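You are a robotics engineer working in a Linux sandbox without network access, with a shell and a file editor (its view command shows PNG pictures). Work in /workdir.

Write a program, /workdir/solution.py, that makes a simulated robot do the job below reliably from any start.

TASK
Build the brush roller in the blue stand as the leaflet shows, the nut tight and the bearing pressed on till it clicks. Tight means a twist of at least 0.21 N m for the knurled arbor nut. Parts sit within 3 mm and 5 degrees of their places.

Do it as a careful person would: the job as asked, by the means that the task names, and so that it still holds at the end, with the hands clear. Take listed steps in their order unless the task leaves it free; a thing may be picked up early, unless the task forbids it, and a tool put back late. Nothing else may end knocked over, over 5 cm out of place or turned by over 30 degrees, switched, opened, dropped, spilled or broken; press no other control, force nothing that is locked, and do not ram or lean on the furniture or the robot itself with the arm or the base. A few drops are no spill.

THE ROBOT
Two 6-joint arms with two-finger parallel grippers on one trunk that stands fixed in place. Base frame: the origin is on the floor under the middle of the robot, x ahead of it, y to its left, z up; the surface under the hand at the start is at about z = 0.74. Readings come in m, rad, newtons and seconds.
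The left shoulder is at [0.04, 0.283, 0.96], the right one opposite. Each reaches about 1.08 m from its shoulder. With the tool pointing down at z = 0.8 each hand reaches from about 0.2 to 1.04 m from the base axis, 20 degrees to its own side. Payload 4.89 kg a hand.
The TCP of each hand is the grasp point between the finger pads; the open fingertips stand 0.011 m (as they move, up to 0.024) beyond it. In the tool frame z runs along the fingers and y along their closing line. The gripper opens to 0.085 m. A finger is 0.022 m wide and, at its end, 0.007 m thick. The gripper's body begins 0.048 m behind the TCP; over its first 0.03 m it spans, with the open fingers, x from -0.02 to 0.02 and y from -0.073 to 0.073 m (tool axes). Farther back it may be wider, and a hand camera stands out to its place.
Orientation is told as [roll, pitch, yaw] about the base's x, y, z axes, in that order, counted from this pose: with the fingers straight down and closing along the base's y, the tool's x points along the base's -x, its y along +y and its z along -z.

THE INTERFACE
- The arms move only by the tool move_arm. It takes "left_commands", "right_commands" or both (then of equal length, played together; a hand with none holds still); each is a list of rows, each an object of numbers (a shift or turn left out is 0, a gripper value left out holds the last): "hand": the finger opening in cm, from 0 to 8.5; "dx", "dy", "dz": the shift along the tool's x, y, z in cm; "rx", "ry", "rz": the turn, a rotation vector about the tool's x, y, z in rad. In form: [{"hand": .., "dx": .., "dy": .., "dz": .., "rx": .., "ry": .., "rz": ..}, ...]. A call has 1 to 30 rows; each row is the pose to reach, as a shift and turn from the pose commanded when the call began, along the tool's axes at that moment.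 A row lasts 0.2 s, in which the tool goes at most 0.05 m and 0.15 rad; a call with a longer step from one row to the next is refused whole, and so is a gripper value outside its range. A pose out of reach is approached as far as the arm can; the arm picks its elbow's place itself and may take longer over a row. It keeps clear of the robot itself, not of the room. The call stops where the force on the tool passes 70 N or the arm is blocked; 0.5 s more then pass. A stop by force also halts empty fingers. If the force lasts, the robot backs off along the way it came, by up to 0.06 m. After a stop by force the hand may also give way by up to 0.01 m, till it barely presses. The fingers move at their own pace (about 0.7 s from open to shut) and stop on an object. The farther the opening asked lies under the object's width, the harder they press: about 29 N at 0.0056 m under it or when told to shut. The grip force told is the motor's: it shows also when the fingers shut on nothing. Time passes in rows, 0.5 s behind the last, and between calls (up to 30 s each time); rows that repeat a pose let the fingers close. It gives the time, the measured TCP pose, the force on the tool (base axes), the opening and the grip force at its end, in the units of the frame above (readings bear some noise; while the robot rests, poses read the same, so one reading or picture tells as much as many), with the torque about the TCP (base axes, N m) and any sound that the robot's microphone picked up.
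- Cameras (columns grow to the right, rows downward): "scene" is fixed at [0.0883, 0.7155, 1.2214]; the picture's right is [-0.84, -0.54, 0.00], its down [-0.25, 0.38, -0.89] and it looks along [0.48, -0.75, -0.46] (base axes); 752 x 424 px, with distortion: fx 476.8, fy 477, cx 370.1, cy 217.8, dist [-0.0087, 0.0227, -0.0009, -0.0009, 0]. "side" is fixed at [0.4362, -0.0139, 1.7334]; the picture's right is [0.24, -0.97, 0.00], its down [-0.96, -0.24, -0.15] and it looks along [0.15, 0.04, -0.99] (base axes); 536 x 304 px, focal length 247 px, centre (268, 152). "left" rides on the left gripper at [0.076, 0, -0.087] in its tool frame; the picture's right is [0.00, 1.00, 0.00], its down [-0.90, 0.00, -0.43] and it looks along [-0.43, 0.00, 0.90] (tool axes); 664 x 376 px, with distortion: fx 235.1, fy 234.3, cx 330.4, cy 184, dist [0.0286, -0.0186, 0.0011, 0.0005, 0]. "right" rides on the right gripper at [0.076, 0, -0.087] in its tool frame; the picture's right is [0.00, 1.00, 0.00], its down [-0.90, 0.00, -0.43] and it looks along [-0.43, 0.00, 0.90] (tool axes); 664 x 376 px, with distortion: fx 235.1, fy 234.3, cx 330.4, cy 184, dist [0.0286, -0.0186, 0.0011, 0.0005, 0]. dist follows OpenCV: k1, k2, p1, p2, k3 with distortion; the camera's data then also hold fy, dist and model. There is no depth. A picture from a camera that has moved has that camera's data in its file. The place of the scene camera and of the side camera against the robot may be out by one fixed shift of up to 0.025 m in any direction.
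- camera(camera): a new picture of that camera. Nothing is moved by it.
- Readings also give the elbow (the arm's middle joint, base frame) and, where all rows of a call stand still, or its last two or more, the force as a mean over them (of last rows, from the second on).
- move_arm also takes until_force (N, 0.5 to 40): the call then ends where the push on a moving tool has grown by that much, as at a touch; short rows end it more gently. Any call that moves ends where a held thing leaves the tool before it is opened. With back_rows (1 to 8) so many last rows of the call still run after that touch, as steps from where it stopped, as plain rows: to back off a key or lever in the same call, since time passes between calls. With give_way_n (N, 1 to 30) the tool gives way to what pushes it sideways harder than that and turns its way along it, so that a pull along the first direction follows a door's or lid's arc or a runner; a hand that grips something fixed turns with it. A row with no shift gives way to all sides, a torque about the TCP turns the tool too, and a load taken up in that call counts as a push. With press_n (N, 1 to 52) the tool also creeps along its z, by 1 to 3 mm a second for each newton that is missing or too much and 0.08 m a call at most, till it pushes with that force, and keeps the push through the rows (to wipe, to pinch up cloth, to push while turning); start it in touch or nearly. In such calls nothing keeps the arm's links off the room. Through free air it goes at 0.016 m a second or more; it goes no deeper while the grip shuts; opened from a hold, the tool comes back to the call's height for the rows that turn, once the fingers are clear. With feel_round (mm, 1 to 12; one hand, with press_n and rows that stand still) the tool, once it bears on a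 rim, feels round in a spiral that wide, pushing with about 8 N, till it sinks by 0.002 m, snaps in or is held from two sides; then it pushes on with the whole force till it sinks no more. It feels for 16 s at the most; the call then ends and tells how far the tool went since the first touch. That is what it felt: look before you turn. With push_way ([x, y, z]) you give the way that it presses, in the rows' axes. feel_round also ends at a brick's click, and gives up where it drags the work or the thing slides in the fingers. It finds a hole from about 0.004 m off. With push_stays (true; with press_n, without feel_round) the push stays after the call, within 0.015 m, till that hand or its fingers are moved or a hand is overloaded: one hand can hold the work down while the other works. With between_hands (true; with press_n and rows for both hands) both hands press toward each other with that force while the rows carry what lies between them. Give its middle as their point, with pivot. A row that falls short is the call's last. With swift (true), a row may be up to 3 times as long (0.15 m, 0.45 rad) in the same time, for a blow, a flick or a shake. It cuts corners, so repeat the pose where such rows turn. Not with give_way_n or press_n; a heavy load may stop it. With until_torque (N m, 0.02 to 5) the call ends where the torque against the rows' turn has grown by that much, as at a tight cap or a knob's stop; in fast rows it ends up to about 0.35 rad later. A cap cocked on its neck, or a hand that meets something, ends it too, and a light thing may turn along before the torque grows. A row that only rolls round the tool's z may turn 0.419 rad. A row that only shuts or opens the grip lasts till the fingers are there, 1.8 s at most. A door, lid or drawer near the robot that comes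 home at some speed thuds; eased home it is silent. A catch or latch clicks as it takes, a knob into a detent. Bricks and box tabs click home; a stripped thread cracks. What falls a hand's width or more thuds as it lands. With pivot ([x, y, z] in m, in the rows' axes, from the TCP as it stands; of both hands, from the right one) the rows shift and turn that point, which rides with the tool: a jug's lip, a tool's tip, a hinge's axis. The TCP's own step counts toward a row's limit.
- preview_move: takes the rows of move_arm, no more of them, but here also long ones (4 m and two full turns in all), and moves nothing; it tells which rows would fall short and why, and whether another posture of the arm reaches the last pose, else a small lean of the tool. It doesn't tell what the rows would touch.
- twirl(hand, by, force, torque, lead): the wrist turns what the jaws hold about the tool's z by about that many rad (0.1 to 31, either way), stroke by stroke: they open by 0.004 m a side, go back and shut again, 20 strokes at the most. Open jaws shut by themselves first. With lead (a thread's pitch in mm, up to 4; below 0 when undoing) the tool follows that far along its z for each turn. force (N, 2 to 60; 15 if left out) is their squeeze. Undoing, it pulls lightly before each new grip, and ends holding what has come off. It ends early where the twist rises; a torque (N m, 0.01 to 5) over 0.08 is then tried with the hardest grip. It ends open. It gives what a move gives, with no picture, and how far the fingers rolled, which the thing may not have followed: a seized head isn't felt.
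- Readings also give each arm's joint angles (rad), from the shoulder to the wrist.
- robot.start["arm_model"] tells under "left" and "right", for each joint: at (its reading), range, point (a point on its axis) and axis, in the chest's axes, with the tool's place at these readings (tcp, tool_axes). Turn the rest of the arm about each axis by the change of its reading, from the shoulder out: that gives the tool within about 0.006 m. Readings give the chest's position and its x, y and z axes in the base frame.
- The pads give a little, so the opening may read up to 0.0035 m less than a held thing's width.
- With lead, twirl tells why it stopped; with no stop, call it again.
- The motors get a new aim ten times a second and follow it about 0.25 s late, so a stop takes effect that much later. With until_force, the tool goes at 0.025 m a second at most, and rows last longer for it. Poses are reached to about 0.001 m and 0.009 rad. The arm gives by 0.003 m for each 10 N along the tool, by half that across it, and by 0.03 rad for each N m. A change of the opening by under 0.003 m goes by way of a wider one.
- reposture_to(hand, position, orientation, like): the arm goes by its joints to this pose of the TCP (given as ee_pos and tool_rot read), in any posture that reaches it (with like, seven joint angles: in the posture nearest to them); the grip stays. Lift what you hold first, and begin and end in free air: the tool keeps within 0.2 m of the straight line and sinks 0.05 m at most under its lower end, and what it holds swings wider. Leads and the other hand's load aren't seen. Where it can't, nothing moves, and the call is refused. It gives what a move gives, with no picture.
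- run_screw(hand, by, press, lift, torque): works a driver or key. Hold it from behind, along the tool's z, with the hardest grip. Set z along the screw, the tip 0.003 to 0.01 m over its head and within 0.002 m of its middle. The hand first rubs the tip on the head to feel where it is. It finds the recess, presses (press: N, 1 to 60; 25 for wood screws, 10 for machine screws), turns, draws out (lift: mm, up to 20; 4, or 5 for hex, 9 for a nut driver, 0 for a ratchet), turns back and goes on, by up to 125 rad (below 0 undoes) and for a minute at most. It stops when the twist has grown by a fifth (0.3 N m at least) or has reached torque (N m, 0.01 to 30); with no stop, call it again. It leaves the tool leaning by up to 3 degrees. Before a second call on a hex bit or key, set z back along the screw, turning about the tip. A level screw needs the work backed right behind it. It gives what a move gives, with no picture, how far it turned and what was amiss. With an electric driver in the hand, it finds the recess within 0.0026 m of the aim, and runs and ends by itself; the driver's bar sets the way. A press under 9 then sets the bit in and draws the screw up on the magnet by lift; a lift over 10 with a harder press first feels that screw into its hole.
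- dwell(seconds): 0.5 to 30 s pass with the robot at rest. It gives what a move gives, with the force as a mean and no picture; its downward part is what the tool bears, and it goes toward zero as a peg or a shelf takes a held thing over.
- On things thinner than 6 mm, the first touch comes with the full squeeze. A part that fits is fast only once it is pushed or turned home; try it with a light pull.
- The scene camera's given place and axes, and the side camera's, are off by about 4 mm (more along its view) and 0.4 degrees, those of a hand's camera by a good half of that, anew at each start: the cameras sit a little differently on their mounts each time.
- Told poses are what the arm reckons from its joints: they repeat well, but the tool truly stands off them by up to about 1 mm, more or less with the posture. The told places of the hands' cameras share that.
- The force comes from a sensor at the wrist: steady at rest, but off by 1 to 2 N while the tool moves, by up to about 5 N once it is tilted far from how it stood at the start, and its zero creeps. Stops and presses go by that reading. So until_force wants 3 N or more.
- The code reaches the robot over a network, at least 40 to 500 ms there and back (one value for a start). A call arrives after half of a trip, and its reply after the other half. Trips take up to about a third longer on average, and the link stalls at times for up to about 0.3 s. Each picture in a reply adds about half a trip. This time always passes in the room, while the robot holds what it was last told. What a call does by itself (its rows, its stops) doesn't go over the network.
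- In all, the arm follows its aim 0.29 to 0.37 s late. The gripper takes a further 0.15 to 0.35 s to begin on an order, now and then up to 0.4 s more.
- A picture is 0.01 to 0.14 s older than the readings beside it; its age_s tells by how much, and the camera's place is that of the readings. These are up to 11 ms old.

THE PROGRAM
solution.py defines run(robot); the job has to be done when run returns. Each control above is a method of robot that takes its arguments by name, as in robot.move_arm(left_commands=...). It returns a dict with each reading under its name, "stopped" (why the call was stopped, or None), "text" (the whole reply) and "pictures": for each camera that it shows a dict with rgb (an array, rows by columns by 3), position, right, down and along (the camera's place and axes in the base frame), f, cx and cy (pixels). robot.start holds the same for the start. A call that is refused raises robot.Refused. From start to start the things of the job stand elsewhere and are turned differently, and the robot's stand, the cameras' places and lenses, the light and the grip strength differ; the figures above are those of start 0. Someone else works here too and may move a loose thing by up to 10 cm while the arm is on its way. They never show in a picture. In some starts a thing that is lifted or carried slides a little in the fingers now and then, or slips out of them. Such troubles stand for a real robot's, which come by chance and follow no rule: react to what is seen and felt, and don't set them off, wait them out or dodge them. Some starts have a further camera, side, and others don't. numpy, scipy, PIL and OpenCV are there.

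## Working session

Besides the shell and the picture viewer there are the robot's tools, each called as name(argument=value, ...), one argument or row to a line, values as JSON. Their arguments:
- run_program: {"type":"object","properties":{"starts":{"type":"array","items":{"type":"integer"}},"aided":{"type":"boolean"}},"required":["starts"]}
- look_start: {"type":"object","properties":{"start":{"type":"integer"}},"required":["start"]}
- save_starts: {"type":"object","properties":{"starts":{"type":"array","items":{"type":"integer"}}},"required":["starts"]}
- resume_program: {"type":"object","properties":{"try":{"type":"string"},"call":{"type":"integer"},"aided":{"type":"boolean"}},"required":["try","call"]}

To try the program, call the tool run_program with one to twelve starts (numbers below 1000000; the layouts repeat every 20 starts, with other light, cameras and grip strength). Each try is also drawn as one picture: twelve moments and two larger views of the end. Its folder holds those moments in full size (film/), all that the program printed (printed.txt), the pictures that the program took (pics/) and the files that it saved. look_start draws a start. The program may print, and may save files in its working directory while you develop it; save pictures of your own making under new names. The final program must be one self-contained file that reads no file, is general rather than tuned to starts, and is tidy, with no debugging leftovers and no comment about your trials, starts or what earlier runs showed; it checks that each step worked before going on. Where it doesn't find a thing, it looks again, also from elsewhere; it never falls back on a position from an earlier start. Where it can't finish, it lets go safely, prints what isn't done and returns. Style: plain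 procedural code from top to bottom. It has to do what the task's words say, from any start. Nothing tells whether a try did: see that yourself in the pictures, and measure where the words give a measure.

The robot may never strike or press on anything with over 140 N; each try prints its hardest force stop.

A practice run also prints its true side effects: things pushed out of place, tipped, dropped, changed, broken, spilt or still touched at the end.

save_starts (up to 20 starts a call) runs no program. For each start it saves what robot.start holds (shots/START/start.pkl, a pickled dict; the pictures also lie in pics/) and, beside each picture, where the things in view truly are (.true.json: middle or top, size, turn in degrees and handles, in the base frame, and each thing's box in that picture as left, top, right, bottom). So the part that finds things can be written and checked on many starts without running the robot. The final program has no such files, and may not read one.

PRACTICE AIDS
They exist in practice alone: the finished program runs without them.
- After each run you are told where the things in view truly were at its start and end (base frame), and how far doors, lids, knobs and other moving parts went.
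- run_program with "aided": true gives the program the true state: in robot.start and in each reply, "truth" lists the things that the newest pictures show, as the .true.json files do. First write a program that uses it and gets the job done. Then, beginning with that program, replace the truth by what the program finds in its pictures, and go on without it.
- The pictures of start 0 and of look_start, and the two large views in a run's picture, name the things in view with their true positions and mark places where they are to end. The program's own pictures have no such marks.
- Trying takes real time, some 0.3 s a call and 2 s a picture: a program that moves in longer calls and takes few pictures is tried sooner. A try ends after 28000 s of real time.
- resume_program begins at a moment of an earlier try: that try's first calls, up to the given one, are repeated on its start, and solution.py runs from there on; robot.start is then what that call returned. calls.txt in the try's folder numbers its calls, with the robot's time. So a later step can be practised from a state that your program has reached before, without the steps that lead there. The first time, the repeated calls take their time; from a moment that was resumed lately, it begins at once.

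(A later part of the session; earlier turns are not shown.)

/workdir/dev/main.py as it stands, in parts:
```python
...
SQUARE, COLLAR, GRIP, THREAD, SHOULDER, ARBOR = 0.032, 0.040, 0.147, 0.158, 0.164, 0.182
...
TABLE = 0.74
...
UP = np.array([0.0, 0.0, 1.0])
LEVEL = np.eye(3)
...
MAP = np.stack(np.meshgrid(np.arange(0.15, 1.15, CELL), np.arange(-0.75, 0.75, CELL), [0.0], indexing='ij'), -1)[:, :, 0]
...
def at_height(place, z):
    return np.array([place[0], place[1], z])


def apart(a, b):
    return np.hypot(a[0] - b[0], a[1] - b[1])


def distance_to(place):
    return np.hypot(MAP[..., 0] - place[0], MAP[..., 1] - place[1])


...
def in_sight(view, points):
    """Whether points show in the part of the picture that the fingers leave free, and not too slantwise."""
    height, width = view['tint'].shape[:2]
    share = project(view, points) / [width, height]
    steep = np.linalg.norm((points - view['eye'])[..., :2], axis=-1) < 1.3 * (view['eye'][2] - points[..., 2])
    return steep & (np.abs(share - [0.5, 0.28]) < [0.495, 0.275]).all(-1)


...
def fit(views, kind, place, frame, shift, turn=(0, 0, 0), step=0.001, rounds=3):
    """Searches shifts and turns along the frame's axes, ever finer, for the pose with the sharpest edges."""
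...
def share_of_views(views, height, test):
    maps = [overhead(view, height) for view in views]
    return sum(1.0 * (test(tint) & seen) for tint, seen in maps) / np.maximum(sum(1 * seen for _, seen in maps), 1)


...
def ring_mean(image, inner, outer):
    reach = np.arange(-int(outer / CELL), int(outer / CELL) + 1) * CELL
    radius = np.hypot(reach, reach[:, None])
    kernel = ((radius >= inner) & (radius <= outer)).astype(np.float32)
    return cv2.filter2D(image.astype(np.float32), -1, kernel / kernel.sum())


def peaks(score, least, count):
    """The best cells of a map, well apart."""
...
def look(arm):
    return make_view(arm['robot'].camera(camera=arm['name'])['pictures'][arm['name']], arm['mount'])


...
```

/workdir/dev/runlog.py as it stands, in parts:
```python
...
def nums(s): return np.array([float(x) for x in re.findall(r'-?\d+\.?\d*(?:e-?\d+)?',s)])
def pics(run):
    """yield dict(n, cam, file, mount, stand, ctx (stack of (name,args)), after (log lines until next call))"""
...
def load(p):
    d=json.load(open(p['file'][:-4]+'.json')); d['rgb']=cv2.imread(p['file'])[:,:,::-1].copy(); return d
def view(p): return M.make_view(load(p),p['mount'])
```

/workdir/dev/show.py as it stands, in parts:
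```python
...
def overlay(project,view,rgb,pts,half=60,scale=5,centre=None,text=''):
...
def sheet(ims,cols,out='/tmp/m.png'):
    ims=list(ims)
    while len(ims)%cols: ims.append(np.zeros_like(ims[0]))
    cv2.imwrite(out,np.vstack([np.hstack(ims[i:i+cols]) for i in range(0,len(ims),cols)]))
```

run_program(
  starts=[60,61,62,63,64,65,66,67,68,69,70,71],
  aided=true,
)

```text
start 60: the program ran to its end; ended at 687 s after 360 calls; force stops 0; side effects: none; picture: runs/020_start60/film.png
truly, at the start (base frame, m): arbor middle [0.67, 0.21, 0.839], turned -78.0 degrees; arbor flange middle [0.587, 0.321, 0.745], turned 175.0 degrees; steel wheel brush middle [0.459, -0.085, 0.75], turned -46.0 degrees; spacer ring middle [0.551, 0.213, 0.745], turned 32.0 degrees; brass wheel brush middle [0.736, 0.058, 0.75], turned 14.0 degrees; spacer ring middle [0.657, 0.39, 0.745], turned 173.0 degrees; nylon wheel brush middle [0.614, -0.145, 0.75], turned 33.0 degrees; arbor flange middle [0.488, 0.407, 0.745], turned -37.0 degrees; knurled arbor nut middle [0.566, -0.219, 0.747], turned -105.0 degrees; ball bearing middle [0.689, -0.024, 0.745], turned -164.0 degrees; leaflet middle [0.958, 0.1, 0.873], turned -86.0 degrees
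truly, at the end (base frame, m): arbor middle [0.452, 0.491, 0.831], turned 147.0 degrees; arbor flange middle [0.587, 0.321, 0.745], turned 175.0 degrees; steel wheel brush middle [0.459, -0.085, 0.75], turned -46.0 degrees; spacer ring middle [0.551, 0.213, 0.745], turned 32.0 degrees; brass wheel brush middle [0.755, 0.132, 0.75], turned 13.0 degrees; spacer ring middle [0.657, 0.39, 0.745], turned 173.0 degrees; nylon wheel brush middle [0.614, -0.145, 0.75], turned 33.0 degrees; arbor flange middle [0.488, 0.407, 0.745], turned -37.0 degrees; knurled arbor nut middle [0.566, -0.219, 0.747], turned -105.0 degrees; ball bearing middle [0.691, -0.025, 0.745], turned -163.0 degrees
Stopped: the arbor got away and was not found. Not done: arbor, flange.
sim time 687.0

start 61: the program ran to its end; ended at 216 s after 116 calls; force stops 0; side effects: none; picture: runs/020_start61/film.png
truly, at the start (base frame, m): arbor middle [0.72, 0.26, 0.839], turned -78.0 degrees; arbor flange middle [0.743, 0.405, 0.745], turned -168.0 degrees; steel wheel brush middle [0.799, 0.131, 0.75], turned -57.0 degrees; spacer ring middle [0.586, 0.242, 0.745], turned -49.0 degrees; brass wheel brush middle [0.537, -0.182, 0.75], turned 35.0 degrees; spacer ring middle [0.759, 0.207, 0.745], turned 90.0 degrees; nylon wheel brush middle [0.717, -0.243, 0.75], turned 152.0 degrees; arbor flange middle [0.491, 0.193, 0.745], turned -28.0 degrees; knurled arbor nut middle [0.688, -0.082, 0.747], turned 77.0 degrees; ball bearing middle [0.617, 0.011, 0.745], turned 93.0 degrees
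truly, at the end (base frame, m): arbor middle [0.65, 0.1, 0.849], turned -90.0 degrees; arbor flange middle [0.743, 0.405, 0.745], turned -168.0 degrees; steel wheel brush middle [0.799, 0.131, 0.75], turned -57.0 degrees; spacer ring middle [0.586, 0.242, 0.745], turned -49.0 degrees; brass wheel brush middle [0.537, -0.182, 0.75], turned 35.0 degrees; spacer ring middle [0.759, 0.207, 0.745], turned 90.0 degrees; nylon wheel brush middle [0.717, -0.243, 0.75], turned 152.0 degrees; arbor flange middle [0.65, 0.1, 0.803], turned -25.0 degrees; knurled arbor nut middle [0.688, -0.082, 0.747], turned 77.0 degrees; ball bearing middle [0.617, 0.011, 0.745], turned 93.0 degrees
The brush roller is built.
sim time 215.5

start 62: the program ran to its end; ended at 260 s after 130 calls; force stops 0; side effects: none; picture: runs/020_start62/film.png
truly, at the start (base frame, m): arbor middle [0.72, 0.26, 0.839], turned -78.0 degrees; arbor flange middle [0.751, 0.037, 0.745], turned -100.0 degrees; steel wheel brush middle [0.733, -0.201, 0.75], turned 20.0 degrees; spacer ring middle [0.82, 0.498, 0.745], turned -85.0 degrees; brass wheel brush middle [0.589, -0.031, 0.75], turned 21.0 degrees; spacer ring middle [0.811, 0.178, 0.745], turned -129.0 degrees; nylon wheel brush middle [0.625, -0.251, 0.75], turned 110.0 degrees; arbor flange middle [0.501, 0.018, 0.745], turned -65.0 degrees; knurled arbor nut middle [0.763, -0.107, 0.747], turned -54.0 degrees; ball bearing middle [0.52, -0.125, 0.745], turned -136.0 degrees
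truly, at the end (base frame, m): arbor middle [0.65, 0.1, 0.849], turned -90.0 degrees; arbor flange middle [0.751, 0.037, 0.745], turned -100.0 degrees; steel wheel brush middle [0.733, -0.201, 0.75], turned 20.0 degrees; spacer ring middle [0.82, 0.498, 0.745], turned -85.0 degrees; brass wheel brush middle [0.589, -0.031, 0.75], turned 21.0 degrees; spacer ring middle [0.811, 0.178, 0.745], turned -129.0 degrees; nylon wheel brush middle [0.625, -0.251, 0.75], turned 110.0 degrees; arbor flange middle [0.65, 0.1, 0.803], turned -66.0 degrees; knurled arbor nut middle [0.763, -0.107, 0.747], turned -54.0 degrees; ball bearing middle [0.52, -0.125, 0.745], turned -136.0 degrees
The brush roller is built.
sim time 260.2

start 63: the program ran to its end; ended at 251 s after 138 calls; force stops 0; side effects: none; picture: runs/020_start63/film.png
truly, at the start (base frame, m): arbor middle [0.67, 0.21, 0.839], turned -78.0 degrees; arbor flange middle [0.451, 0.173, 0.745], turned 88.0 degrees; steel wheel brush middle [0.646, -0.219, 0.75], turned 69.0 degrees; spacer ring middle [0.559, 0.253, 0.745], turned 158.0 degrees; brass wheel brush middle [0.57, -0.116, 0.75], turned 49.0 degrees; spacer ring middle [0.847, 0.23, 0.745], turned -86.0 degrees; nylon wheel brush middle [0.531, 0.14, 0.75], turned -103.0 degrees; arbor flange middle [0.576, 0.484, 0.745], turned 55.0 degrees; knurled arbor nut middle [0.777, -0.086, 0.747], turned -66.0 degrees; ball bearing middle [0.679, -0.087, 0.745], turned 21.0 degrees; leaflet middle [0.936, -0.034, 0.873], turned -84.0 degrees
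truly, at the end (base frame, m): arbor middle [0.663, 0.101, 0.831], turned -79.0 degrees; arbor flange middle [0.451, 0.173, 0.745], turned 88.0 degrees; steel wheel brush middle [0.646, -0.219, 0.75], turned 69.0 degrees; spacer ring middle [0.559, 0.253, 0.745], turned 158.0 degrees; brass wheel brush middle [0.57, -0.116, 0.75], turned 49.0 degrees; spacer ring middle [0.847, 0.23, 0.745], turned -86.0 degrees; nylon wheel brush middle [0.531, 0.14, 0.75], turned -103.0 degrees; arbor flange middle [0.576, 0.484, 0.745], turned 55.0 degrees; knurled arbor nut middle [0.777, -0.086, 0.747], turned -66.0 degrees; ball bearing middle [0.679, -0.087, 0.745], turned 21.0 degrees
Stopped: the arbor got away and was not found. Not done: arbor, flange.
sim time 251.1

start 64: the program ran to its end; ended at 391 s after 208 calls; force stops 0; side effects: none; picture: runs/020_start64/film.png
truly, at the start (base frame, m): arbor middle [0.72, 0.16, 0.839], turned -78.0 degrees; arbor flange middle [0.78, -0.051, 0.745], turned 32.0 degrees; steel wheel brush middle [0.658, -0.093, 0.75], turned -68.0 degrees; spacer ring middle [0.698, 0.316, 0.745], turned 164.0 degrees; brass wheel brush middle [0.528, -0.037, 0.75], turned -59.0 degrees; spacer ring middle [0.655, 0.391, 0.745], turned -105.0 degrees; nylon wheel brush middle [0.725, -0.35, 0.75], turned 140.0 degrees; arbor flange middle [0.82, 0.109, 0.745], turned -73.0 degrees; knurled arbor nut middle [0.729, -0.202, 0.747], turned -171.0 degrees; ball bearing middle [0.489, -0.239, 0.745], turned -101.0 degrees
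truly, at the end (base frame, m): arbor middle [0.47, 0.45, 0.831], turned 91.0 degrees; arbor flange middle [0.78, -0.051, 0.745], turned 32.0 degrees; steel wheel brush middle [0.658, -0.093, 0.75], turned -68.0 degrees; spacer ring middle [0.698, 0.316, 0.745], turned 164.0 degrees; brass wheel brush middle [0.528, -0.037, 0.75], turned -59.0 degrees; spacer ring middle [0.655, 0.391, 0.745], turned -105.0 degrees; nylon wheel brush middle [0.725, -0.35, 0.75], turned 140.0 degrees; arbor flange middle [0.82, 0.109, 0.745], turned -73.0 degrees; knurled arbor nut middle [0.729, -0.202, 0.747], turned -171.0 degrees; ball bearing middle [0.489, -0.239, 0.745], turned -101.0 degrees
Stopped: the arbor got away and was not found. Not done: arbor, flange.
sim time 391.0

start 65: the program ran to its end; ended at 277 s after 154 calls; force stops 0; side effects: none; picture: runs/020_start65/film.png
truly, at the start (base frame, m): arbor middle [0.77, 0.21, 0.839], turned -78.0 degrees; arbor flange middle [0.838, 0.035, 0.745], turned 74.0 degrees; steel wheel brush middle [0.871, -0.06, 0.75], turned 133.0 degrees; spacer ring middle [0.86, 0.12, 0.745], turned -121.0 degrees; brass wheel brush middle [0.797, -0.329, 0.75], turned -32.0 degrees; spacer ring middle [0.547, 0.107, 0.745], turned -53.0 degrees; nylon wheel brush middle [0.625, -0.155, 0.75], turned -54.0 degrees; arbor flange middle [0.786, 0.328, 0.745], turned -48.0 degrees; knurled arbor nut middle [0.695, -0.077, 0.747], turned -118.0 degrees; ball bearing middle [0.787, -0.188, 0.745], turned -55.0 degrees
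truly, at the end (base frame, m): arbor middle [0.767, 0.148, 0.831], turned -79.0 degrees; arbor flange middle [0.838, 0.035, 0.745], turned 74.0 degrees; steel wheel brush middle [0.871, -0.06, 0.75], turned 133.0 degrees; spacer ring middle [0.86, 0.12, 0.745], turned -121.0 degrees; brass wheel brush middle [0.797, -0.329, 0.75], turned -32.0 degrees; spacer ring middle [0.547, 0.107, 0.745], turned -53.0 degrees; nylon wheel brush middle [0.625, -0.155, 0.75], turned -54.0 degrees; arbor flange middle [0.786, 0.328, 0.745], turned -48.0 degrees; knurled arbor nut middle [0.695, -0.077, 0.747], turned -118.0 degrees; ball bearing middle [0.787, -0.188, 0.745], turned -55.0 degrees
Stopped: the arbor got away and was not found. Not done: arbor, flange.
sim time 277.2

start 66: the program ran to its end; ended at 225 s after 131 calls; force stops 0; side effects: none; picture: runs/020_start66/film.png
truly, at the start (base frame, m): arbor middle [0.67, 0.26, 0.839], turned -78.0 degrees; arbor flange middle [0.503, -0.024, 0.745], turned -121.0 degrees; steel wheel brush middle [0.442, -0.322, 0.75], turned 100.0 degrees; spacer ring middle [0.696, 0.178, 0.745], turned -85.0 degrees; brass wheel brush middle [0.754, 0.095, 0.75], turned 126.0 degrees; spacer ring middle [0.744, 0.301, 0.745], turned 82.0 degrees; nylon wheel brush middle [0.509, -0.148, 0.75], turned -148.0 degrees; arbor flange middle [0.568, 0.398, 0.745], turned 88.0 degrees; knurled arbor nut middle [0.81, -0.315, 0.747], turned -94.0 degrees; ball bearing middle [0.691, -0.093, 0.745], turned 50.0 degrees; leaflet middle [0.931, 0.079, 0.873], turned -89.0 degrees
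truly, at the end (base frame, m): arbor middle [0.74, 0.097, 0.769], turned -83.0 degrees; arbor flange middle [0.503, -0.024, 0.745], turned -121.0 degrees; steel wheel brush middle [0.442, -0.322, 0.75], turned 100.0 degrees; spacer ring middle [0.696, 0.178, 0.745], turned -85.0 degrees; brass wheel brush middle [0.753, 0.095, 0.751], turned 126.0 degrees; spacer ring middle [0.744, 0.301, 0.745], turned 82.0 degrees; nylon wheel brush middle [0.509, -0.148, 0.75], turned -148.0 degrees; arbor flange middle [0.568, 0.398, 0.745], turned 88.0 degrees; knurled arbor nut middle [0.81, -0.315, 0.747], turned -94.0 degrees; ball bearing middle [0.691, -0.093, 0.745], turned 50.0 degrees
Stopped: the arbor got away and was not found. Not done: arbor, flange.
sim time 225.1

start 67: the program ran to its end; ended at 290 s after 155 calls; force stops 0; side effects: none; picture: runs/020_start67/film.png
truly, at the start (base frame, m): arbor middle [0.72, 0.26, 0.839], turned -78.0 degrees; arbor flange middle [0.61, 0.384, 0.745], turned 100.0 degrees; steel wheel brush middle [0.728, 0.092, 0.75], turned 52.0 degrees; spacer ring middle [0.73, 0.434, 0.745], turned -63.0 degrees; brass wheel brush middle [0.822, 0.005, 0.75], turned 18.0 degrees; spacer ring middle [0.823, 0.292, 0.745], turned 35.0 degrees; nylon wheel brush middle [0.592, -0.069, 0.75], turned -70.0 degrees; arbor flange middle [0.826, 0.206, 0.745], turned 119.0 degrees; knurled arbor nut middle [0.69, -0.143, 0.747], turned 53.0 degrees; ball bearing middle [0.663, -0.285, 0.745], turned 27.0 degrees
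truly, at the end (base frame, m): arbor middle [0.47, 0.451, 0.831], turned -179.0 degrees; arbor flange middle [0.61, 0.384, 0.745], turned 100.0 degrees; steel wheel brush middle [0.729, 0.091, 0.75], turned 52.0 degrees; spacer ring middle [0.73, 0.434, 0.745], turned -63.0 degrees; brass wheel brush middle [0.822, 0.005, 0.75], turned 18.0 degrees; spacer ring middle [0.823, 0.292, 0.745], turned 35.0 degrees; nylon wheel brush middle [0.592, -0.069, 0.75], turned -70.0 degrees; arbor flange middle [0.826, 0.206, 0.745], turned 119.0 degrees; knurled arbor nut middle [0.69, -0.143, 0.747], turned 53.0 degrees; ball bearing middle [0.663, -0.285, 0.745], turned 27.0 degrees
Stopped: the arbor got away and was not found. Not done: arbor, flange.
sim time 290.2

start 68: the program ran to its end; ended at 280 s after 154 calls; force stops 0; side effects: none; picture: runs/020_start68/film.png
truly, at the start (base frame, m): arbor middle [0.67, 0.21, 0.839], turned -78.0 degrees; arbor flange middle [0.728, -0.026, 0.745], turned -40.0 degrees; steel wheel brush middle [0.477, -0.034, 0.75], turned 136.0 degrees; spacer ring middle [0.645, 0.421, 0.745], turned 30.0 degrees; brass wheel brush middle [0.642, -0.182, 0.75], turned -22.0 degrees; spacer ring middle [0.806, 0.061, 0.745], turned 55.0 degrees; nylon wheel brush middle [0.397, -0.177, 0.75], turned -94.0 degrees; arbor flange middle [0.519, 0.258, 0.745], turned 51.0 degrees; knurled arbor nut middle [0.727, -0.194, 0.747], turned -63.0 degrees; ball bearing middle [0.621, -0.088, 0.745], turned -69.0 degrees; leaflet middle [0.976, 0.084, 0.873], turned -97.0 degrees; supply carton middle [1.025, -0.46, 0.79], turned -94.0 degrees
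truly, at the end (base frame, m): arbor middle [0.664, 0.131, 0.831], turned -80.0 degrees; arbor flange middle [0.728, -0.026, 0.745], turned -40.0 degrees; steel wheel brush middle [0.477, -0.034, 0.75], turned 136.0 degrees; spacer ring middle [0.645, 0.421, 0.745], turned 30.0 degrees; brass wheel brush middle [0.642, -0.182, 0.75], turned -22.0 degrees; spacer ring middle [0.806, 0.061, 0.745], turned 55.0 degrees; nylon wheel brush middle [0.397, -0.177, 0.75], turned -94.0 degrees; arbor flange middle [0.519, 0.258, 0.745], turned 51.0 degrees; knurled arbor nut middle [0.727, -0.194, 0.747], turned -63.0 degrees; ball bearing middle [0.621, -0.088, 0.745], turned -69.0 degrees
Stopped: the arbor got away and was not found. Not done: arbor, flange.
sim time 280.2

start 69: the program ran to its end; ended at 333 s after 163 calls; force stops 0; side effects: none; picture: runs/020_start69/film.png
truly, at the start (base frame, m): arbor middle [0.72, 0.21, 0.839], turned -78.0 degrees; arbor flange middle [0.627, 0.292, 0.745], turned 161.0 degrees; steel wheel brush middle [0.54, -0.266, 0.75], turned 65.0 degrees; spacer ring middle [0.818, 0.056, 0.745], turned -158.0 degrees; brass wheel brush middle [0.498, 0.09, 0.75], turned 120.0 degrees; spacer ring middle [0.584, 0.226, 0.745], turned 75.0 degrees; nylon wheel brush middle [0.793, -0.113, 0.75], turned -86.0 degrees; arbor flange middle [0.866, 0.338, 0.745], turned 128.0 degrees; knurled arbor nut middle [0.647, -0.178, 0.747], turned 124.0 degrees; ball bearing middle [0.726, -0.034, 0.745], turned -156.0 degrees
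truly, at the end (base frame, m): arbor middle [0.47, 0.45, 0.831], turned 59.0 degrees; arbor flange middle [0.627, 0.292, 0.745], turned 161.0 degrees; steel wheel brush middle [0.54, -0.266, 0.75], turned 65.0 degrees; spacer ring middle [0.817, 0.054, 0.745], turned -159.0 degrees; brass wheel brush middle [0.498, 0.09, 0.75], turned 120.0 degrees; spacer ring middle [0.584, 0.226, 0.745], turned 75.0 degrees; nylon wheel brush middle [0.793, -0.113, 0.75], turned -86.0 degrees; arbor flange middle [0.866, 0.338, 0.745], turned 128.0 degrees; knurled arbor nut middle [0.647, -0.178, 0.747], turned 124.0 degrees; ball bearing middle [0.726, -0.034, 0.745], turned -156.0 degrees
Stopped: the arbor got away and was not found. Not done: arbor, flange.
sim time 332.4

start 70: the program ran to its end; ended at 295 s after 154 calls; force stops 0; side effects: none; picture: runs/020_start70/film.png
truly, at the start (base frame, m): arbor middle [0.72, 0.11, 0.839], turned -78.0 degrees; arbor flange middle [0.536, 0.104, 0.745], turned 42.0 degrees; steel wheel brush middle [0.783, -0.197, 0.75], turned -136.0 degrees; spacer ring middle [0.75, 0.258, 0.745], turned 159.0 degrees; brass wheel brush middle [0.612, -0.184, 0.75], turned 96.0 degrees; spacer ring middle [0.522, 0.01, 0.745], turned 135.0 degrees; nylon wheel brush middle [0.565, -0.278, 0.75], turned -6.0 degrees; arbor flange middle [0.762, -0.027, 0.745], turned -159.0 degrees; knurled arbor nut middle [0.649, -0.262, 0.747], turned -92.0 degrees; ball bearing middle [0.703, -0.37, 0.745], turned 19.0 degrees
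truly, at the end (base frame, m): arbor middle [0.47, -0.45, 0.831], turned 179.0 degrees; arbor flange middle [0.536, 0.104, 0.745], turned 42.0 degrees; steel wheel brush middle [0.783, -0.197, 0.75], turned -136.0 degrees; spacer ring middle [0.75, 0.258, 0.745], turned 159.0 degrees; brass wheel brush middle [0.612, -0.184, 0.75], turned 96.0 degrees; spacer ring middle [0.522, 0.01, 0.745], turned 135.0 degrees; nylon wheel brush middle [0.565, -0.278, 0.75], turned -6.0 degrees; arbor flange middle [0.762, -0.027, 0.745], turned -159.0 degrees; knurled arbor nut middle [0.649, -0.262, 0.747], turned -92.0 degrees; ball bearing middle [0.703, -0.37, 0.745], turned 19.0 degrees
Stopped: the arbor got away and was not found. Not done: arbor, flange.
sim time 295.2

start 71: the program ran to its end; ended at 864 s after 474 calls; force stops 0; side effects: none; picture: runs/020_start71/film.png
truly, at the start (base frame, m): arbor middle [0.67, 0.16, 0.839], turned -78.0 degrees; arbor flange middle [0.704, -0.033, 0.745], turned -84.0 degrees; steel wheel brush middle [0.41, -0.038, 0.75], turned 46.0 degrees; spacer ring middle [0.556, 0.124, 0.745], turned 99.0 degrees; brass wheel brush middle [0.507, -0.039, 0.75], turned 117.0 degrees; spacer ring middle [0.481, 0.129, 0.745], turned -107.0 degrees; nylon wheel brush middle [0.558, -0.362, 0.75], turned 109.0 degrees; arbor flange middle [0.714, 0.062, 0.745], turned 58.0 degrees; knurled arbor nut middle [0.653, -0.177, 0.747], turned -53.0 degrees; ball bearing middle [0.505, -0.239, 0.745], turned 123.0 degrees; leaflet middle [0.894, 0.013, 0.873], turned -87.0 degrees
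truly, at the end (base frame, m): arbor middle [0.47, 0.45, 0.831], turned 67.0 degrees; arbor flange middle [0.704, -0.033, 0.745], turned -84.0 degrees; steel wheel brush middle [0.41, -0.038, 0.75], turned 46.0 degrees; spacer ring middle [0.556, 0.124, 0.745], turned 99.0 degrees; brass wheel brush middle [0.507, -0.039, 0.75], turned 117.0 degrees; spacer ring middle [0.481, 0.129, 0.745], turned -107.0 degrees; nylon wheel brush middle [0.558, -0.362, 0.75], turned 109.0 degrees; arbor flange middle [0.714, 0.062, 0.745], turned 58.0 degrees; knurled arbor nut middle [0.653, -0.177, 0.747], turned -53.0 degrees; ball bearing middle [0.505, -0.239, 0.745], turned 123.0 degrees
Stopped: the arbor did not go into the stand. Not done: arbor, flange.
sim time 864.2
```

```bash
cd /workdir; for s in 60 63 64 66 71; do echo "== $s"; grep -E "DROP|TRUTH arbor \[|find_|pick_up|grip_arbor|seat_arbor|set_down|confirm|thud" runs/020_start$s/log.txt | cut -c1-170 | sed -n 6,45p; done
```

```text
== 60
  55.5    grip_arbor (left [669.  211.3 748. ])
  55.5      confirm_arbor ([669.  211.3 748. ])
  65.7      confirm_arbor -> [668.3 212.  748. ]
  77.8    grip_arbor -> True
  77.8    seat_arbor (left)
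  77.8      DROP share 0.10665366494777172 speed 0.035
  81.1    seat_arbor -> False
  81.1    set_down (left)
  85.5    find_arbor (left)
  93.2             TRUTH arbor [0.669, 0.05, 0.751] yaw 147.0 tilt 93 [0.731, 0.771]
 103.2      find_lying_arbor ((. . . .) <arr>) -> ([670.  52. 751.] 4.6)
 117.8      find_lying_arbor ((. . . .) <arr>) -> ([670.  52. 751.] 4.6)
 117.8    find_arbor -> ([670.  52. 751.] 4.6)
 117.8    pick_up_lying (left [670.  52. 751.] 4.6)
 139.0    set_down (left)
 144.0    find_arbor (left)
 153.2             TRUTH arbor [0.664, 0.051, 0.751] yaw 0.0 tilt 93 [0.727, 0.775]
 163.3      find_lying_arbor ((. . . .) <arr>) -> ([662.  52. 751.] 4.64)
 177.3      find_lying_arbor ((. . . .) <arr>) -> ([662.  52. 751.] 4.64)
 177.3    find_arbor -> ([662.  52. 751.] 4.64)
 177.3    pick_up_lying (left [662.  52. 751.] 4.64)
 197.8    set_down (left)
 202.7    find_arbor (left)
 211.7             TRUTH arbor [0.666, 0.05, 0.751] yaw 4.0 tilt 93 [0.729, 0.774]
 221.8      find_lying_arbor ((. . . .) <arr>) -> ([606. 692. 751.] 0)
 237.0      find_lying_arbor ((. . . .) <arr>) -> None
 237.0      find_standing_arbor ((. . . .)) -> None
 256.1      find_lying_arbor ((. . . .) <arr>) -> ([670. 696. 751.] 0.04)
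 272.2      find_lying_arbor ((. . . .) <arr>) -> None
 272.2      find_standing_arbor ((. . . .)) -> ([825.3 728.7 790.3] None)
 272.2    find_arbor -> ([825.3 728.7 790.3] None)
 272.2    grip_arbor (left [825.3 728.7 790.3])
 272.2      confirm_arbor ([825.3 728.7 790.3])
 283.0      confirm_arbor -> [812.  721.7 790.3]
 290.0    grip_arbor -> False
 290.0    set_down (left)
 295.4    find_arbor (left)
 303.8      find_lying_arbor ((. . . .) <arr>) -> None
 303.8      find_standing_arbor ((. . . .)) -> None
 316.1      find_lying_arbor ((. . . .) <arr>) -> None
== 63
  57.2    grip_arbor (left [669.7 209.3 748. ])
  57.2      confirm_arbor ([669.7 209.3 748. ])
  68.0      confirm_arbor -> [669.7 210.3 748. ]
  80.3    grip_arbor -> True
  80.3    seat_arbor (left)
  80.3      DROP share 0.725018140542073 speed 0.025
  84.1    seat_arbor -> False
  84.1    set_down (left)
  88.6    find_arbor (left)
  96.4             TRUTH arbor [0.663, 0.101, 0.831] yaw -79.0 tilt 0 [0.74, 0.922]
 106.7      find_lying_arbor ((. . . .) <arr>) -> ([652. 688. 751.] 0)
 123.2      find_lying_arbor ((. . . .) <arr>) -> None
 123.2      find_standing_arbor ((. . . .)) -> None
 142.9      find_lying_arbor ((. . . .) <arr>) -> ([664. 694. 751.] 6.24)
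 158.0      find_lying_arbor ((. . . .) <arr>) -> None
 158.0      find_standing_arbor ((. . . .)) -> None
 176.4      find_lying_arbor ((. . . .) <arr>) -> ([442. 698. 751.] 6.24)
 191.8      find_lying_arbor ((. . . .) <arr>) -> None
 191.8      find_standing_arbor ((. . . .)) -> None
 216.5      find_lying_arbor ((. . . . . .) <arr>) -> None
 216.5      find_standing_arbor ((. . . . . .)) -> None
 244.0      find_lying_arbor ((. . . . . .) <arr>) -> None
 244.0      find_standing_arbor ((. . . . . .)) -> None
== 64
  57.2    grip_arbor (left [719.7 161.  748. ])
  57.2      confirm_arbor ([719.7 161.  748. ])
  67.6      confirm_arbor -> [718.3 160.3 748. ]
  80.3    grip_arbor -> True
  80.3    seat_arbor (left)
  80.3      DROP share 0.09667490362277036 speed 0.035
  83.9    seat_arbor -> False
  83.9    set_down (left)
  88.4    find_arbor (left)
  96.4             TRUTH arbor [0.742, 0.026, 0.751] yaw -177.0 tilt 93 [0.732, 0.771]
 107.3      find_lying_arbor ((. . . .) <arr>) -> ([744.  26. 751.] 4.76)
 133.5      find_lying_arbor ((. . . .) <arr>) -> ([744.  26. 751.] 4.76)
 133.5    find_arbor -> ([744.  26. 751.] 4.76)
 133.5    pick_up_lying (left [744.  26. 751.] 4.76)
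 153.8    set_down (left)
 187.0    find_arbor (left)
 191.9             TRUTH arbor [0.47, 0.45, 0.831] yaw 91.0 tilt 0 [0.74, 0.922]
 197.9      find_lying_arbor ((. . . .) <arr>) -> None
 197.9      find_standing_arbor ((. . . .)) -> None
 211.0      find_lying_arbor ((. . . .) <arr>) -> None
 211.0      find_standing_arbor ((. . . .)) -> None
 229.2      find_lying_arbor ((. . . .) <arr>) -> ([738. 650. 751.] 3.16)
 243.4      find_lying_arbor ((. . . .) <arr>) -> None
 243.4      find_standing_arbor ((. . . .)) -> ([890.2 678.4 790.8] None)
 243.4    find_arbor -> ([890.2 678.4 790.8] None)
 243.4    grip_arbor (left [890.2 678.4 790.8])
 243.4      confirm_arbor ([890.2 678.4 790.8])
 253.0      confirm_arbor -> [882.2 668.1 790.8]
 259.7    grip_arbor -> False
 259.7    set_down (left)
 264.0    find_arbor (left)
 272.2      find_lying_arbor ((. . . .) <arr>) -> None
 272.2      find_standing_arbor ((. . . .)) -> None
 284.4      find_lying_arbor ((. . . .) <arr>) -> None
 284.4      find_standing_arbor ((. . . .)) -> None
 303.4      find_lying_arbor ((. . . .) <arr>) -> ([734. 650. 751.] 3.16)
 317.3      find_lying_arbor ((. . . .) <arr>) -> None
 317.3      find_standing_arbor ((. . . .)) -> None
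 341.8      find_lying_arbor ((. . . . . .) <arr>) -> None
 341.8      find_standing_arbor ((. . . . . .)) -> None
== 66
  54.1    grip_arbor (left [669.3 259.7 748. ])
  54.1      confirm_arbor ([669.3 259.7 748. ])
  64.5      confirm_arbor -> [670. 260. 748.]
  76.2    grip_arbor -> True
  76.2    seat_arbor (left)
  78.5      DROP share 0.5405933750298666 speed 0.01
  82.3    seat_arbor -> False
  82.3    set_down (left)
  86.9    find_arbor (left)
  94.3             TRUTH arbor [0.74, 0.097, 0.769] yaw -83.0 tilt 83 [0.739, 0.8]
 103.5      find_lying_arbor ((. . . .) <arr>) -> ([574. 736. 751.] 0)
 118.4      find_lying_arbor ((. . . .) <arr>) -> None
 118.4      find_standing_arbor ((. . . .)) -> None
 136.7      find_lying_arbor ((. . . .) <arr>) -> None
 136.7      find_standing_arbor ((. . . .)) -> None
 153.8      find_lying_arbor ((. . . .) <arr>) -> ([440. 742. 751.] 6.28)
 168.5      find_lying_arbor ((. . . .) <arr>) -> None
 168.5      find_standing_arbor ((. . . .)) -> None
 191.9      find_lying_arbor ((. . . . . .) <arr>) -> None
 191.9      find_standing_arbor ((. . . . . .)) -> None
 218.2      find_lying_arbor ((. . . . . .) <arr>) -> None
 218.2      find_standing_arbor ((. . . . . .)) -> None
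== 71
  55.1    grip_arbor (left [668.  162.7 748. ])
  55.1      confirm_arbor ([668.  162.7 748. ])
  65.3      confirm_arbor -> [669.3 161.  748. ]
  77.3    grip_arbor -> True
  77.3    seat_arbor (left)
  77.3      DROP share 0.5965629028564198 speed 0.035
  80.8    seat_arbor -> False
  80.8    set_down (left)
  85.4    find_arbor (left)
  93.2             TRUTH arbor [0.743, 0.131, 0.751] yaw -75.0 tilt 93 [0.728, 0.775]
 103.0      find_lying_arbor ((. . . .) <arr>) -> ([742. 134. 751.] 0.2)
 117.1      find_lying_arbor ((. . . .) <arr>) -> ([740. 132. 751.] 0.24)
 117.1    find_arbor -> ([740. 132. 751.] 0.24)
 117.1    pick_up_lying (left [740. 132. 751.] 0.24)
 137.4    set_down (left)
 170.2    find_arbor (left)
 175.1             TRUTH arbor [0.47, 0.45, 0.831] yaw 67.0 tilt 0 [0.74, 0.922]
 180.8      find_lying_arbor ((. . . .) <arr>) -> None
 180.8      find_standing_arbor ((. . . .)) -> None
 193.6      find_lying_arbor ((. . . .) <arr>) -> None
 193.6      find_standing_arbor ((. . . .)) -> None
 210.8      find_lying_arbor ((. . . .) <arr>) -> ([714. 654. 751.] 6.28)
 225.7      find_lying_arbor ((. . . .) <arr>) -> None
 225.7      find_standing_arbor ((. . . .)) -> ([856.7 680.9 785.4] None)
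 225.7    find_arbor -> ([856.7 680.9 785.4] None)
 225.7    grip_arbor (left [856.7 680.9 785.4])
 225.7      confirm_arbor ([856.7 680.9 785.4])
 235.2      confirm_arbor -> [853.3 671.2 785.4]
 242.8    grip_arbor -> False
 242.8    set_down (left)
 247.0    find_arbor (left)
 254.8      find_lying_arbor ((. . . .) <arr>) -> None
 254.8      find_standing_arbor ((. . . .)) -> None
 266.6      find_lying_arbor ((. . . .) <arr>) -> None
 266.6      find_standing_arbor ((. . . .)) -> None
 285.4      find_lying_arbor ((. . . .) <arr>) -> ([714. 652. 751.] 3.16)
 299.5      find_lying_arbor ((. . . .) <arr>) -> None
 299.5      find_standing_arbor ((. . . .)) -> ([867.3 685.1 793.7] None)
 299.5    find_arbor -> ([867.3 685.1 793.7] None)
 299.5    grip_arbor (left [867.3 685.1 793.7])
```

```bash
cd /workdir; cat > dev/t_arbor4.py <<'E'
import sys,time; sys.path.insert(0,'/workdir/dev')
from runlog import *; from show import *
from main import *
np.set_printoptions(precision=1,suppress=True,linewidth=200)
def searches(pattern):
    for path in sorted(glob.glob('/workdir/runs/'+pattern)):
        run=path.split('/')[-1]; L=open(path+'/log.txt').read().split('\n'); P={p['n']:p for p in pics(run)}; T=None; ps=[]
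        for l in L:
            if ' survey (' in l: ps=[]; look=l
            n=re.search(r'#(\d+) PIC',l)
            if n and int(n[1]) in P: ps.append(P[int(n[1])])
            if 'TRUTH arbor [' in l: T=nums(l.split('TRUTH')[1])
            if 'find_lying_arbor' in l: yield run,ps[:],T,nums(look.split('survey')[1])
if __name__=='__main__':
  ims=[]
  for run,ps,T,lk in searches('020*'):
    if len(ps)!=4 or lk[3]!=0 or lk[7]!=0 or T[4]>10: continue
    V=[view(p) for p in ps]
    column = np.mean([share_of_views(V, height, stands_out) for height in np.arange(0.07, ARBOR, 0.02)], 0)
    sc=ring_mean(column, 0, 0.005) - ring_mean(column, 0.02, 0.024)
    m=distance_to(T)<0.01; i,j=np.unravel_index((sc*m).argmax(),m.shape)
    place=at_height(MAP[i,j],TABLE+0.025); sh=[v for v in V if in_sight(v, place + 0.1 * UP)]
    f=fit(sh,'arbor',place,LEVEL,(0.008,0.008,0.026),step=0.002) if sh else (place,0,0)
    print(run,lk[:3],'true %.2f col %.2f'%(sc[i,j],ring_mean(column,0,0.005)[i,j]),'false %.2f'%(sc*(distance_to(T)>0.03)).max(),'rank',sum(sc[c]>sc[i,j] for c in peaks(sc,0.2,20)),len(sh),(f[0]+UP*ARBOR/2-T[:3])*1000,'%.2f'%f[2])
    if len(ims)<4: ims.append((np.clip(column,0,1)[::-1,::-1]*255).astype(np.uint8))
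  sheet(ims,2)
E
python3 dev/t_arbor4.py
```

```text
020_start60 [0.5 0.4 1.1] true 0.30 col 0.42 false 0.40 rank 4 4 [-0.4  0.3 -0.3] 3.54
020_start60 [0.4 0.3 1.1] true 0.23 col 0.34 false 0.48 rank 20 4 [-0.7  0.1 -0.1] 4.42
020_start60 [0.4 0.6 1. ] true 0.19 col 0.31 false 0.45 rank 12 4 [-0.9  0.3  0.3] 4.84
020_start61 [ 0.7 -0.   1.1] true 0.48 col 0.84 false 0.47 rank 0 4 [-1.6 -0.1 -1.9] 3.65
020_start61 [0.7 0.1 1. ] true 0.56 col 0.85 false 0.47 rank 0 4 [-1.6  0.3  2.1] 3.76
020_start62 [0.7 0.  1.1] true 0.43 col 0.77 false 0.38 rank 0 4 [-1.  -0.2 -0.1] 3.14
020_start62 [0.7 0.1 1. ] true 0.37 col 0.64 false 0.38 rank 2 4 [-0.3  0.2  4.3] 3.14
020_start62 [ 0.7 -0.   1.1] true 0.44 col 0.74 false 0.47 rank 1 4 [-0.6  1.1 -3.7] 3.60
020_start62 [0.7 0.1 1. ] true 0.42 col 0.69 false 0.38 rank 0 4 [-0.3  0.4  2.6] 3.18
020_start63 [ 0.7 -0.1  1.1] true 0.44 col 0.78 false 0.39 rank 0 4 [-1.4  0.6  0.3] 4.17
020_start63 [0.6 0.6 1. ] true 0.00 col 0.00 false 0.40 rank 15 0 [-513. -851.   25.] 0.00
020_start63 [ 0.6 -0.1  1.1] true 0.46 col 0.81 false 0.67 rank 1 4 [-1.4  0.3 -1. ] 4.18
020_start63 [0.6 0.6 1. ] true 0.00 col 0.00 false 0.39 rank 14 0 [-513. -851.   25.] 0.00
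020_start63 [0.4 0.6 1. ] true 0.00 col 0.00 false 0.43 rank 10 0 [-513. -851.   25.] 0.00
020_start64 [0.5 0.3 1.1] true 0.25 col 0.36 false 0.43 rank 7 4 [ 0.2  1.1 -1.7] 3.20
020_start64 [0.4 0.3 1.1] true 0.19 col 0.28 false 0.47 rank 20 4 [-0.4  0.2  1.2] 4.66
020_start64 [0.7 0.6 1. ] true 0.00 col 0.00 false 0.46 rank 11 0 [-2.  8. 25.] 0.00
020_start64 [0.8 0.5 1.1] true 0.00 col 0.00 false 0.37 rank 19 0 [ -320. -1200.    25.] 0.00
020_start64 [0.8 0.5 1.1] true 0.00 col 0.00 false 0.40 rank 20 0 [ -320. -1200.    25.] 0.00
020_start64 [0.7 0.6 1. ] true 0.00 col 0.00 false 0.43 rank 11 0 [ 6. -2. 25.] 0.00
020_start64 [0.4 0.6 1. ] true 0.27 col 0.33 false 0.37 rank 3 4 [-0.7  0.4  1.4] 5.26
020_start65 [ 0.8 -0.   1.1] true 0.49 col 0.82 false 0.39 rank 0 4 [-0.1  0.2 -0.8] 3.23
020_start65 [0.7 0.6 1. ] true 0.00 col 0.00 false 0.34 rank 7 0 [-617. -898.   25.] 0.00
020_start65 [ 0.7 -0.1  1.1] true 0.37 col 0.72 false 0.52 rank 1 4 [-0.1 -0.4 -0.1] 3.33
020_start65 [0.8 0.6 1. ] true 0.00 col 0.00 false 0.51 rank 13 0 [-617. -898.   25.] 0.00
020_start65 [0.5 0.6 1. ] true 0.00 col 0.00 false 0.41 rank 13 0 [-617. -898.   25.] 0.00
020_start65 [0.8 0.1 1. ] true 0.38 col 0.69 false 0.38 rank 0 4 [-0.1  1.3  1.7] 3.08
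020_start65 [0.8 0.6 1. ] true 0.00 col 0.00 false 0.41 rank 10 0 [-617. -898.   25.] 0.00
020_start67 [0.5 0.3 1.1] true 0.28 col 0.40 false 0.48 rank 6 2 [-0.2 -0.6  3.9] 3.80
020_start67 [0.5 0.3 1.1] true 0.22 col 0.32 false 0.44 rank 15 4 [-0.4 -1.2 -0.3] 4.41
020_start67 [0.5 0.7 1. ] true 0.30 col 0.37 false 0.33 rank 2 1 [-0.4  1.   2.1] 5.96
020_start68 [ 0.7 -0.   1.1] true 0.40 col 0.73 false 0.45 rank 2 4 [ 0.2 -0.1  0.1] 3.29
020_start68 [0.7 0.6 1. ] true 0.00 col 0.00 false 0.46 rank 12 0 [-514. -881.   25.] 0.00
020_start68 [0.8 0.6 1.1] true 0.00 col 0.00 false 0.52 rank 20 0 [-2. -1. 25.] 0.00
020_start68 [0.8 0.6 1.1] true 0.14 col 0.21 false 0.44 rank 20 0 [-6.  3. 25.] 0.00
020_start68 [0.4 0.6 1. ] true 0.00 col 0.00 false 0.42 rank 7 0 [-514. -881.   25.] 0.00
020_start68 [0.8 0.6 1. ] true 0.00 col 0.00 false 0.42 rank 16 0 [-514. -881.   25.] 0.00
020_start69 [0.5 0.3 1.1] true 0.28 col 0.40 false 0.37 rank 6 4 [-0.7  1.8 -3.7] 3.34
020_start69 [0.4 0.3 1.1] true 0.21 col 0.30 false 0.43 rank 20 4 [-1.3  1.1 -1. ] 4.23
020_start69 [0.5 0.6 1. ] true 0.28 col 0.34 false 0.41 rank 2 4 [-2.2  1.6  0.8] 4.66
020_start69 [0.5 0.  1. ] true 0.13 col 0.17 false 0.33 rank 14 1 [-0.2 -2.  -3.7] 4.58
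020_start70 [ 0.5 -0.6  1.1] true 0.23 col 0.36 false 0.32 rank 8 4 [ 0.2 -0.9 -3.7] 2.98
020_start70 [ 0.4 -0.6  1.1] true 0.21 col 0.30 false 0.47 rank 20 4 [ 0.  -0.9 -0.8] 3.67
020_start70 [0.4 0.5 1. ] true 0.00 col 0.00 false 0.34 rank 16 0 [-320. -300.   25.] 0.00
020_start71 [0.5 0.3 1.1] true 0.27 col 0.38 false 0.35 rank 4 4 [-1.1  0.2  1.7] 3.36
020_start71 [0.4 0.3 1.1] true 0.23 col 0.32 false 0.54 rank 20 4 [-1.6  0.2 -0.3] 4.58
020_start71 [0.7 0.6 1. ] true 0.00 col 0.00 false 0.42 rank 11 0 [ 8.  4. 25.] 0.00
020_start71 [0.8 0.5 1.1] true 0.00 col 0.00 false 0.38 rank 20 0 [ -320. -1200.    25.] 0.00
020_start71 [0.8 0.5 1.1] true 0.00 col 0.00 false 0.39 rank 20 0 [ -320. -1200.    25.] 0.00
020_start71 [0.7 0.6 1. ] true 0.00 col 0.00 false 0.42 rank 12 0 [ 6. -2. 25.] 0.00
020_start71 [0.8 0.6 1.1] true 0.00 col 0.00 false 0.38 rank 20 0 [ -320. -1200.    25.] 0.00
020_start71 [0.8 0.5 1.1] true 0.00 col 0.00 false 0.39 rank 20 0 [ -320. -1200.    25.] 0.00
020_start71 [0.7 0.6 1. ] true 0.00 col 0.00 false 0.42 rank 12 0 [-2. -2. 25.] 0.00
020_start71 [0.8 0.6 1.1] true 0.00 col 0.00 false 0.39 rank 20 0 [ -320. -1200.    25.] 0.00
020_start71 [0.8 0.5 1.1] true 0.00 col 0.00 false 0.42 rank 20 0 [ -320. -1200.    25.] 0.00
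020_start71 [0.7 0.6 1. ] true 0.00 col 0.00 false 0.43 rank 14 0 [-6. -2. 25.] 0.00
020_start71 [0.5 0.1 1. ] true 0.15 col 0.24 false 0.32 rank 17 2 [-1.3  0.2  1.4] 4.94
020_start71 [0.5 0.5 1.1] true 0.28 col 0.38 false 0.43 rank 4 4 [-1.3 -0.4  0.3] 3.96
020_start71 [0.4 0.5 1.1] true 0.50 col 0.55 false 0.34 rank 0 4 [-1.6 -0.2  2.1] 3.82
020_start71 [0.5 0.4 1. ] true 0.30 col 0.42 false 0.40 rank 1 4 [-1.6  0.2  4.8] 4.09
020_start71 [0.7 0.6 1. ] true 0.00 col 0.00 false 0.42 rank 12 0 [-10.   0.  25.] 0.00
020_start71 [0.4 0.1 1. ] true 0.16 col 0.24 false 0.31 rank 15 2 [-1.1  0.4  1.2] 5.22
020_start71 [0.5 0.5 1.1] true 0.28 col 0.38 false 0.43 rank 4 4 [-1.1 -0.2  0.8] 3.96
020_start71 [0.4 0.5 1.1] true 0.49 col 0.55 false 0.43 rank 0 4 [-1.3 -0.7  0.6] 3.62
020_start71 [0.5 0.4 1. ] true 0.31 col 0.44 false 0.40 rank 1 4 [-1.3  0.4  3.9] 4.12
020_start71 [0.7 0.6 1. ] true 0.00 col 0.00 false 0.44 rank 13 0 [-4. -6. 25.] 0.00
020_start71 [0.8 0.5 1.1] true 0.00 col 0.00 false 0.37 rank 20 0 [ -320. -1200.    25.] 0.00
020_start71 [0.8 0.5 1.1] true 0.00 col 0.00 false 0.38 rank 20 0 [ -320. -1200.    25.] 0.00
020_start71 [0.7 0.6 1. ] true 0.00 col 0.00 false 0.41 rank 12 0 [-6.  0. 25.] 0.00
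020_start71 [0.4 0.1 1. ] true 0.16 col 0.25 false 0.32 rank 15 2 [-0.9  1.3  0.3] 5.23
```

```bash
cd /workdir; cat > /tmp/t.py <<'E'
import sys; sys.path.insert(0,'/workdir/dev')
from t_arbor4 import *
ims=[]; done=set()
for run,ps,T,lk in searches('020*'):
    if len(ps)!=4 or lk[3]!=0 or lk[7]!=0 or T[4]>10 or run in done or apart(lk,T)>0.2: continue
    done.add(run)
    if run[-2:] not in ('60','63','64','68','70'): continue
    for p in ps:
        v=view(p); foot=T[:3]-UP*ARBOR/2
        ims.append(overlay(project,v,load(p)['rgb'],np.array([[foot,foot+UP*ARBOR]]),half=(65,50),scale=3,text=run[-2:]))
sheet(ims,4)
E
python3 /tmp/t.py
```

```text
(no output)
```

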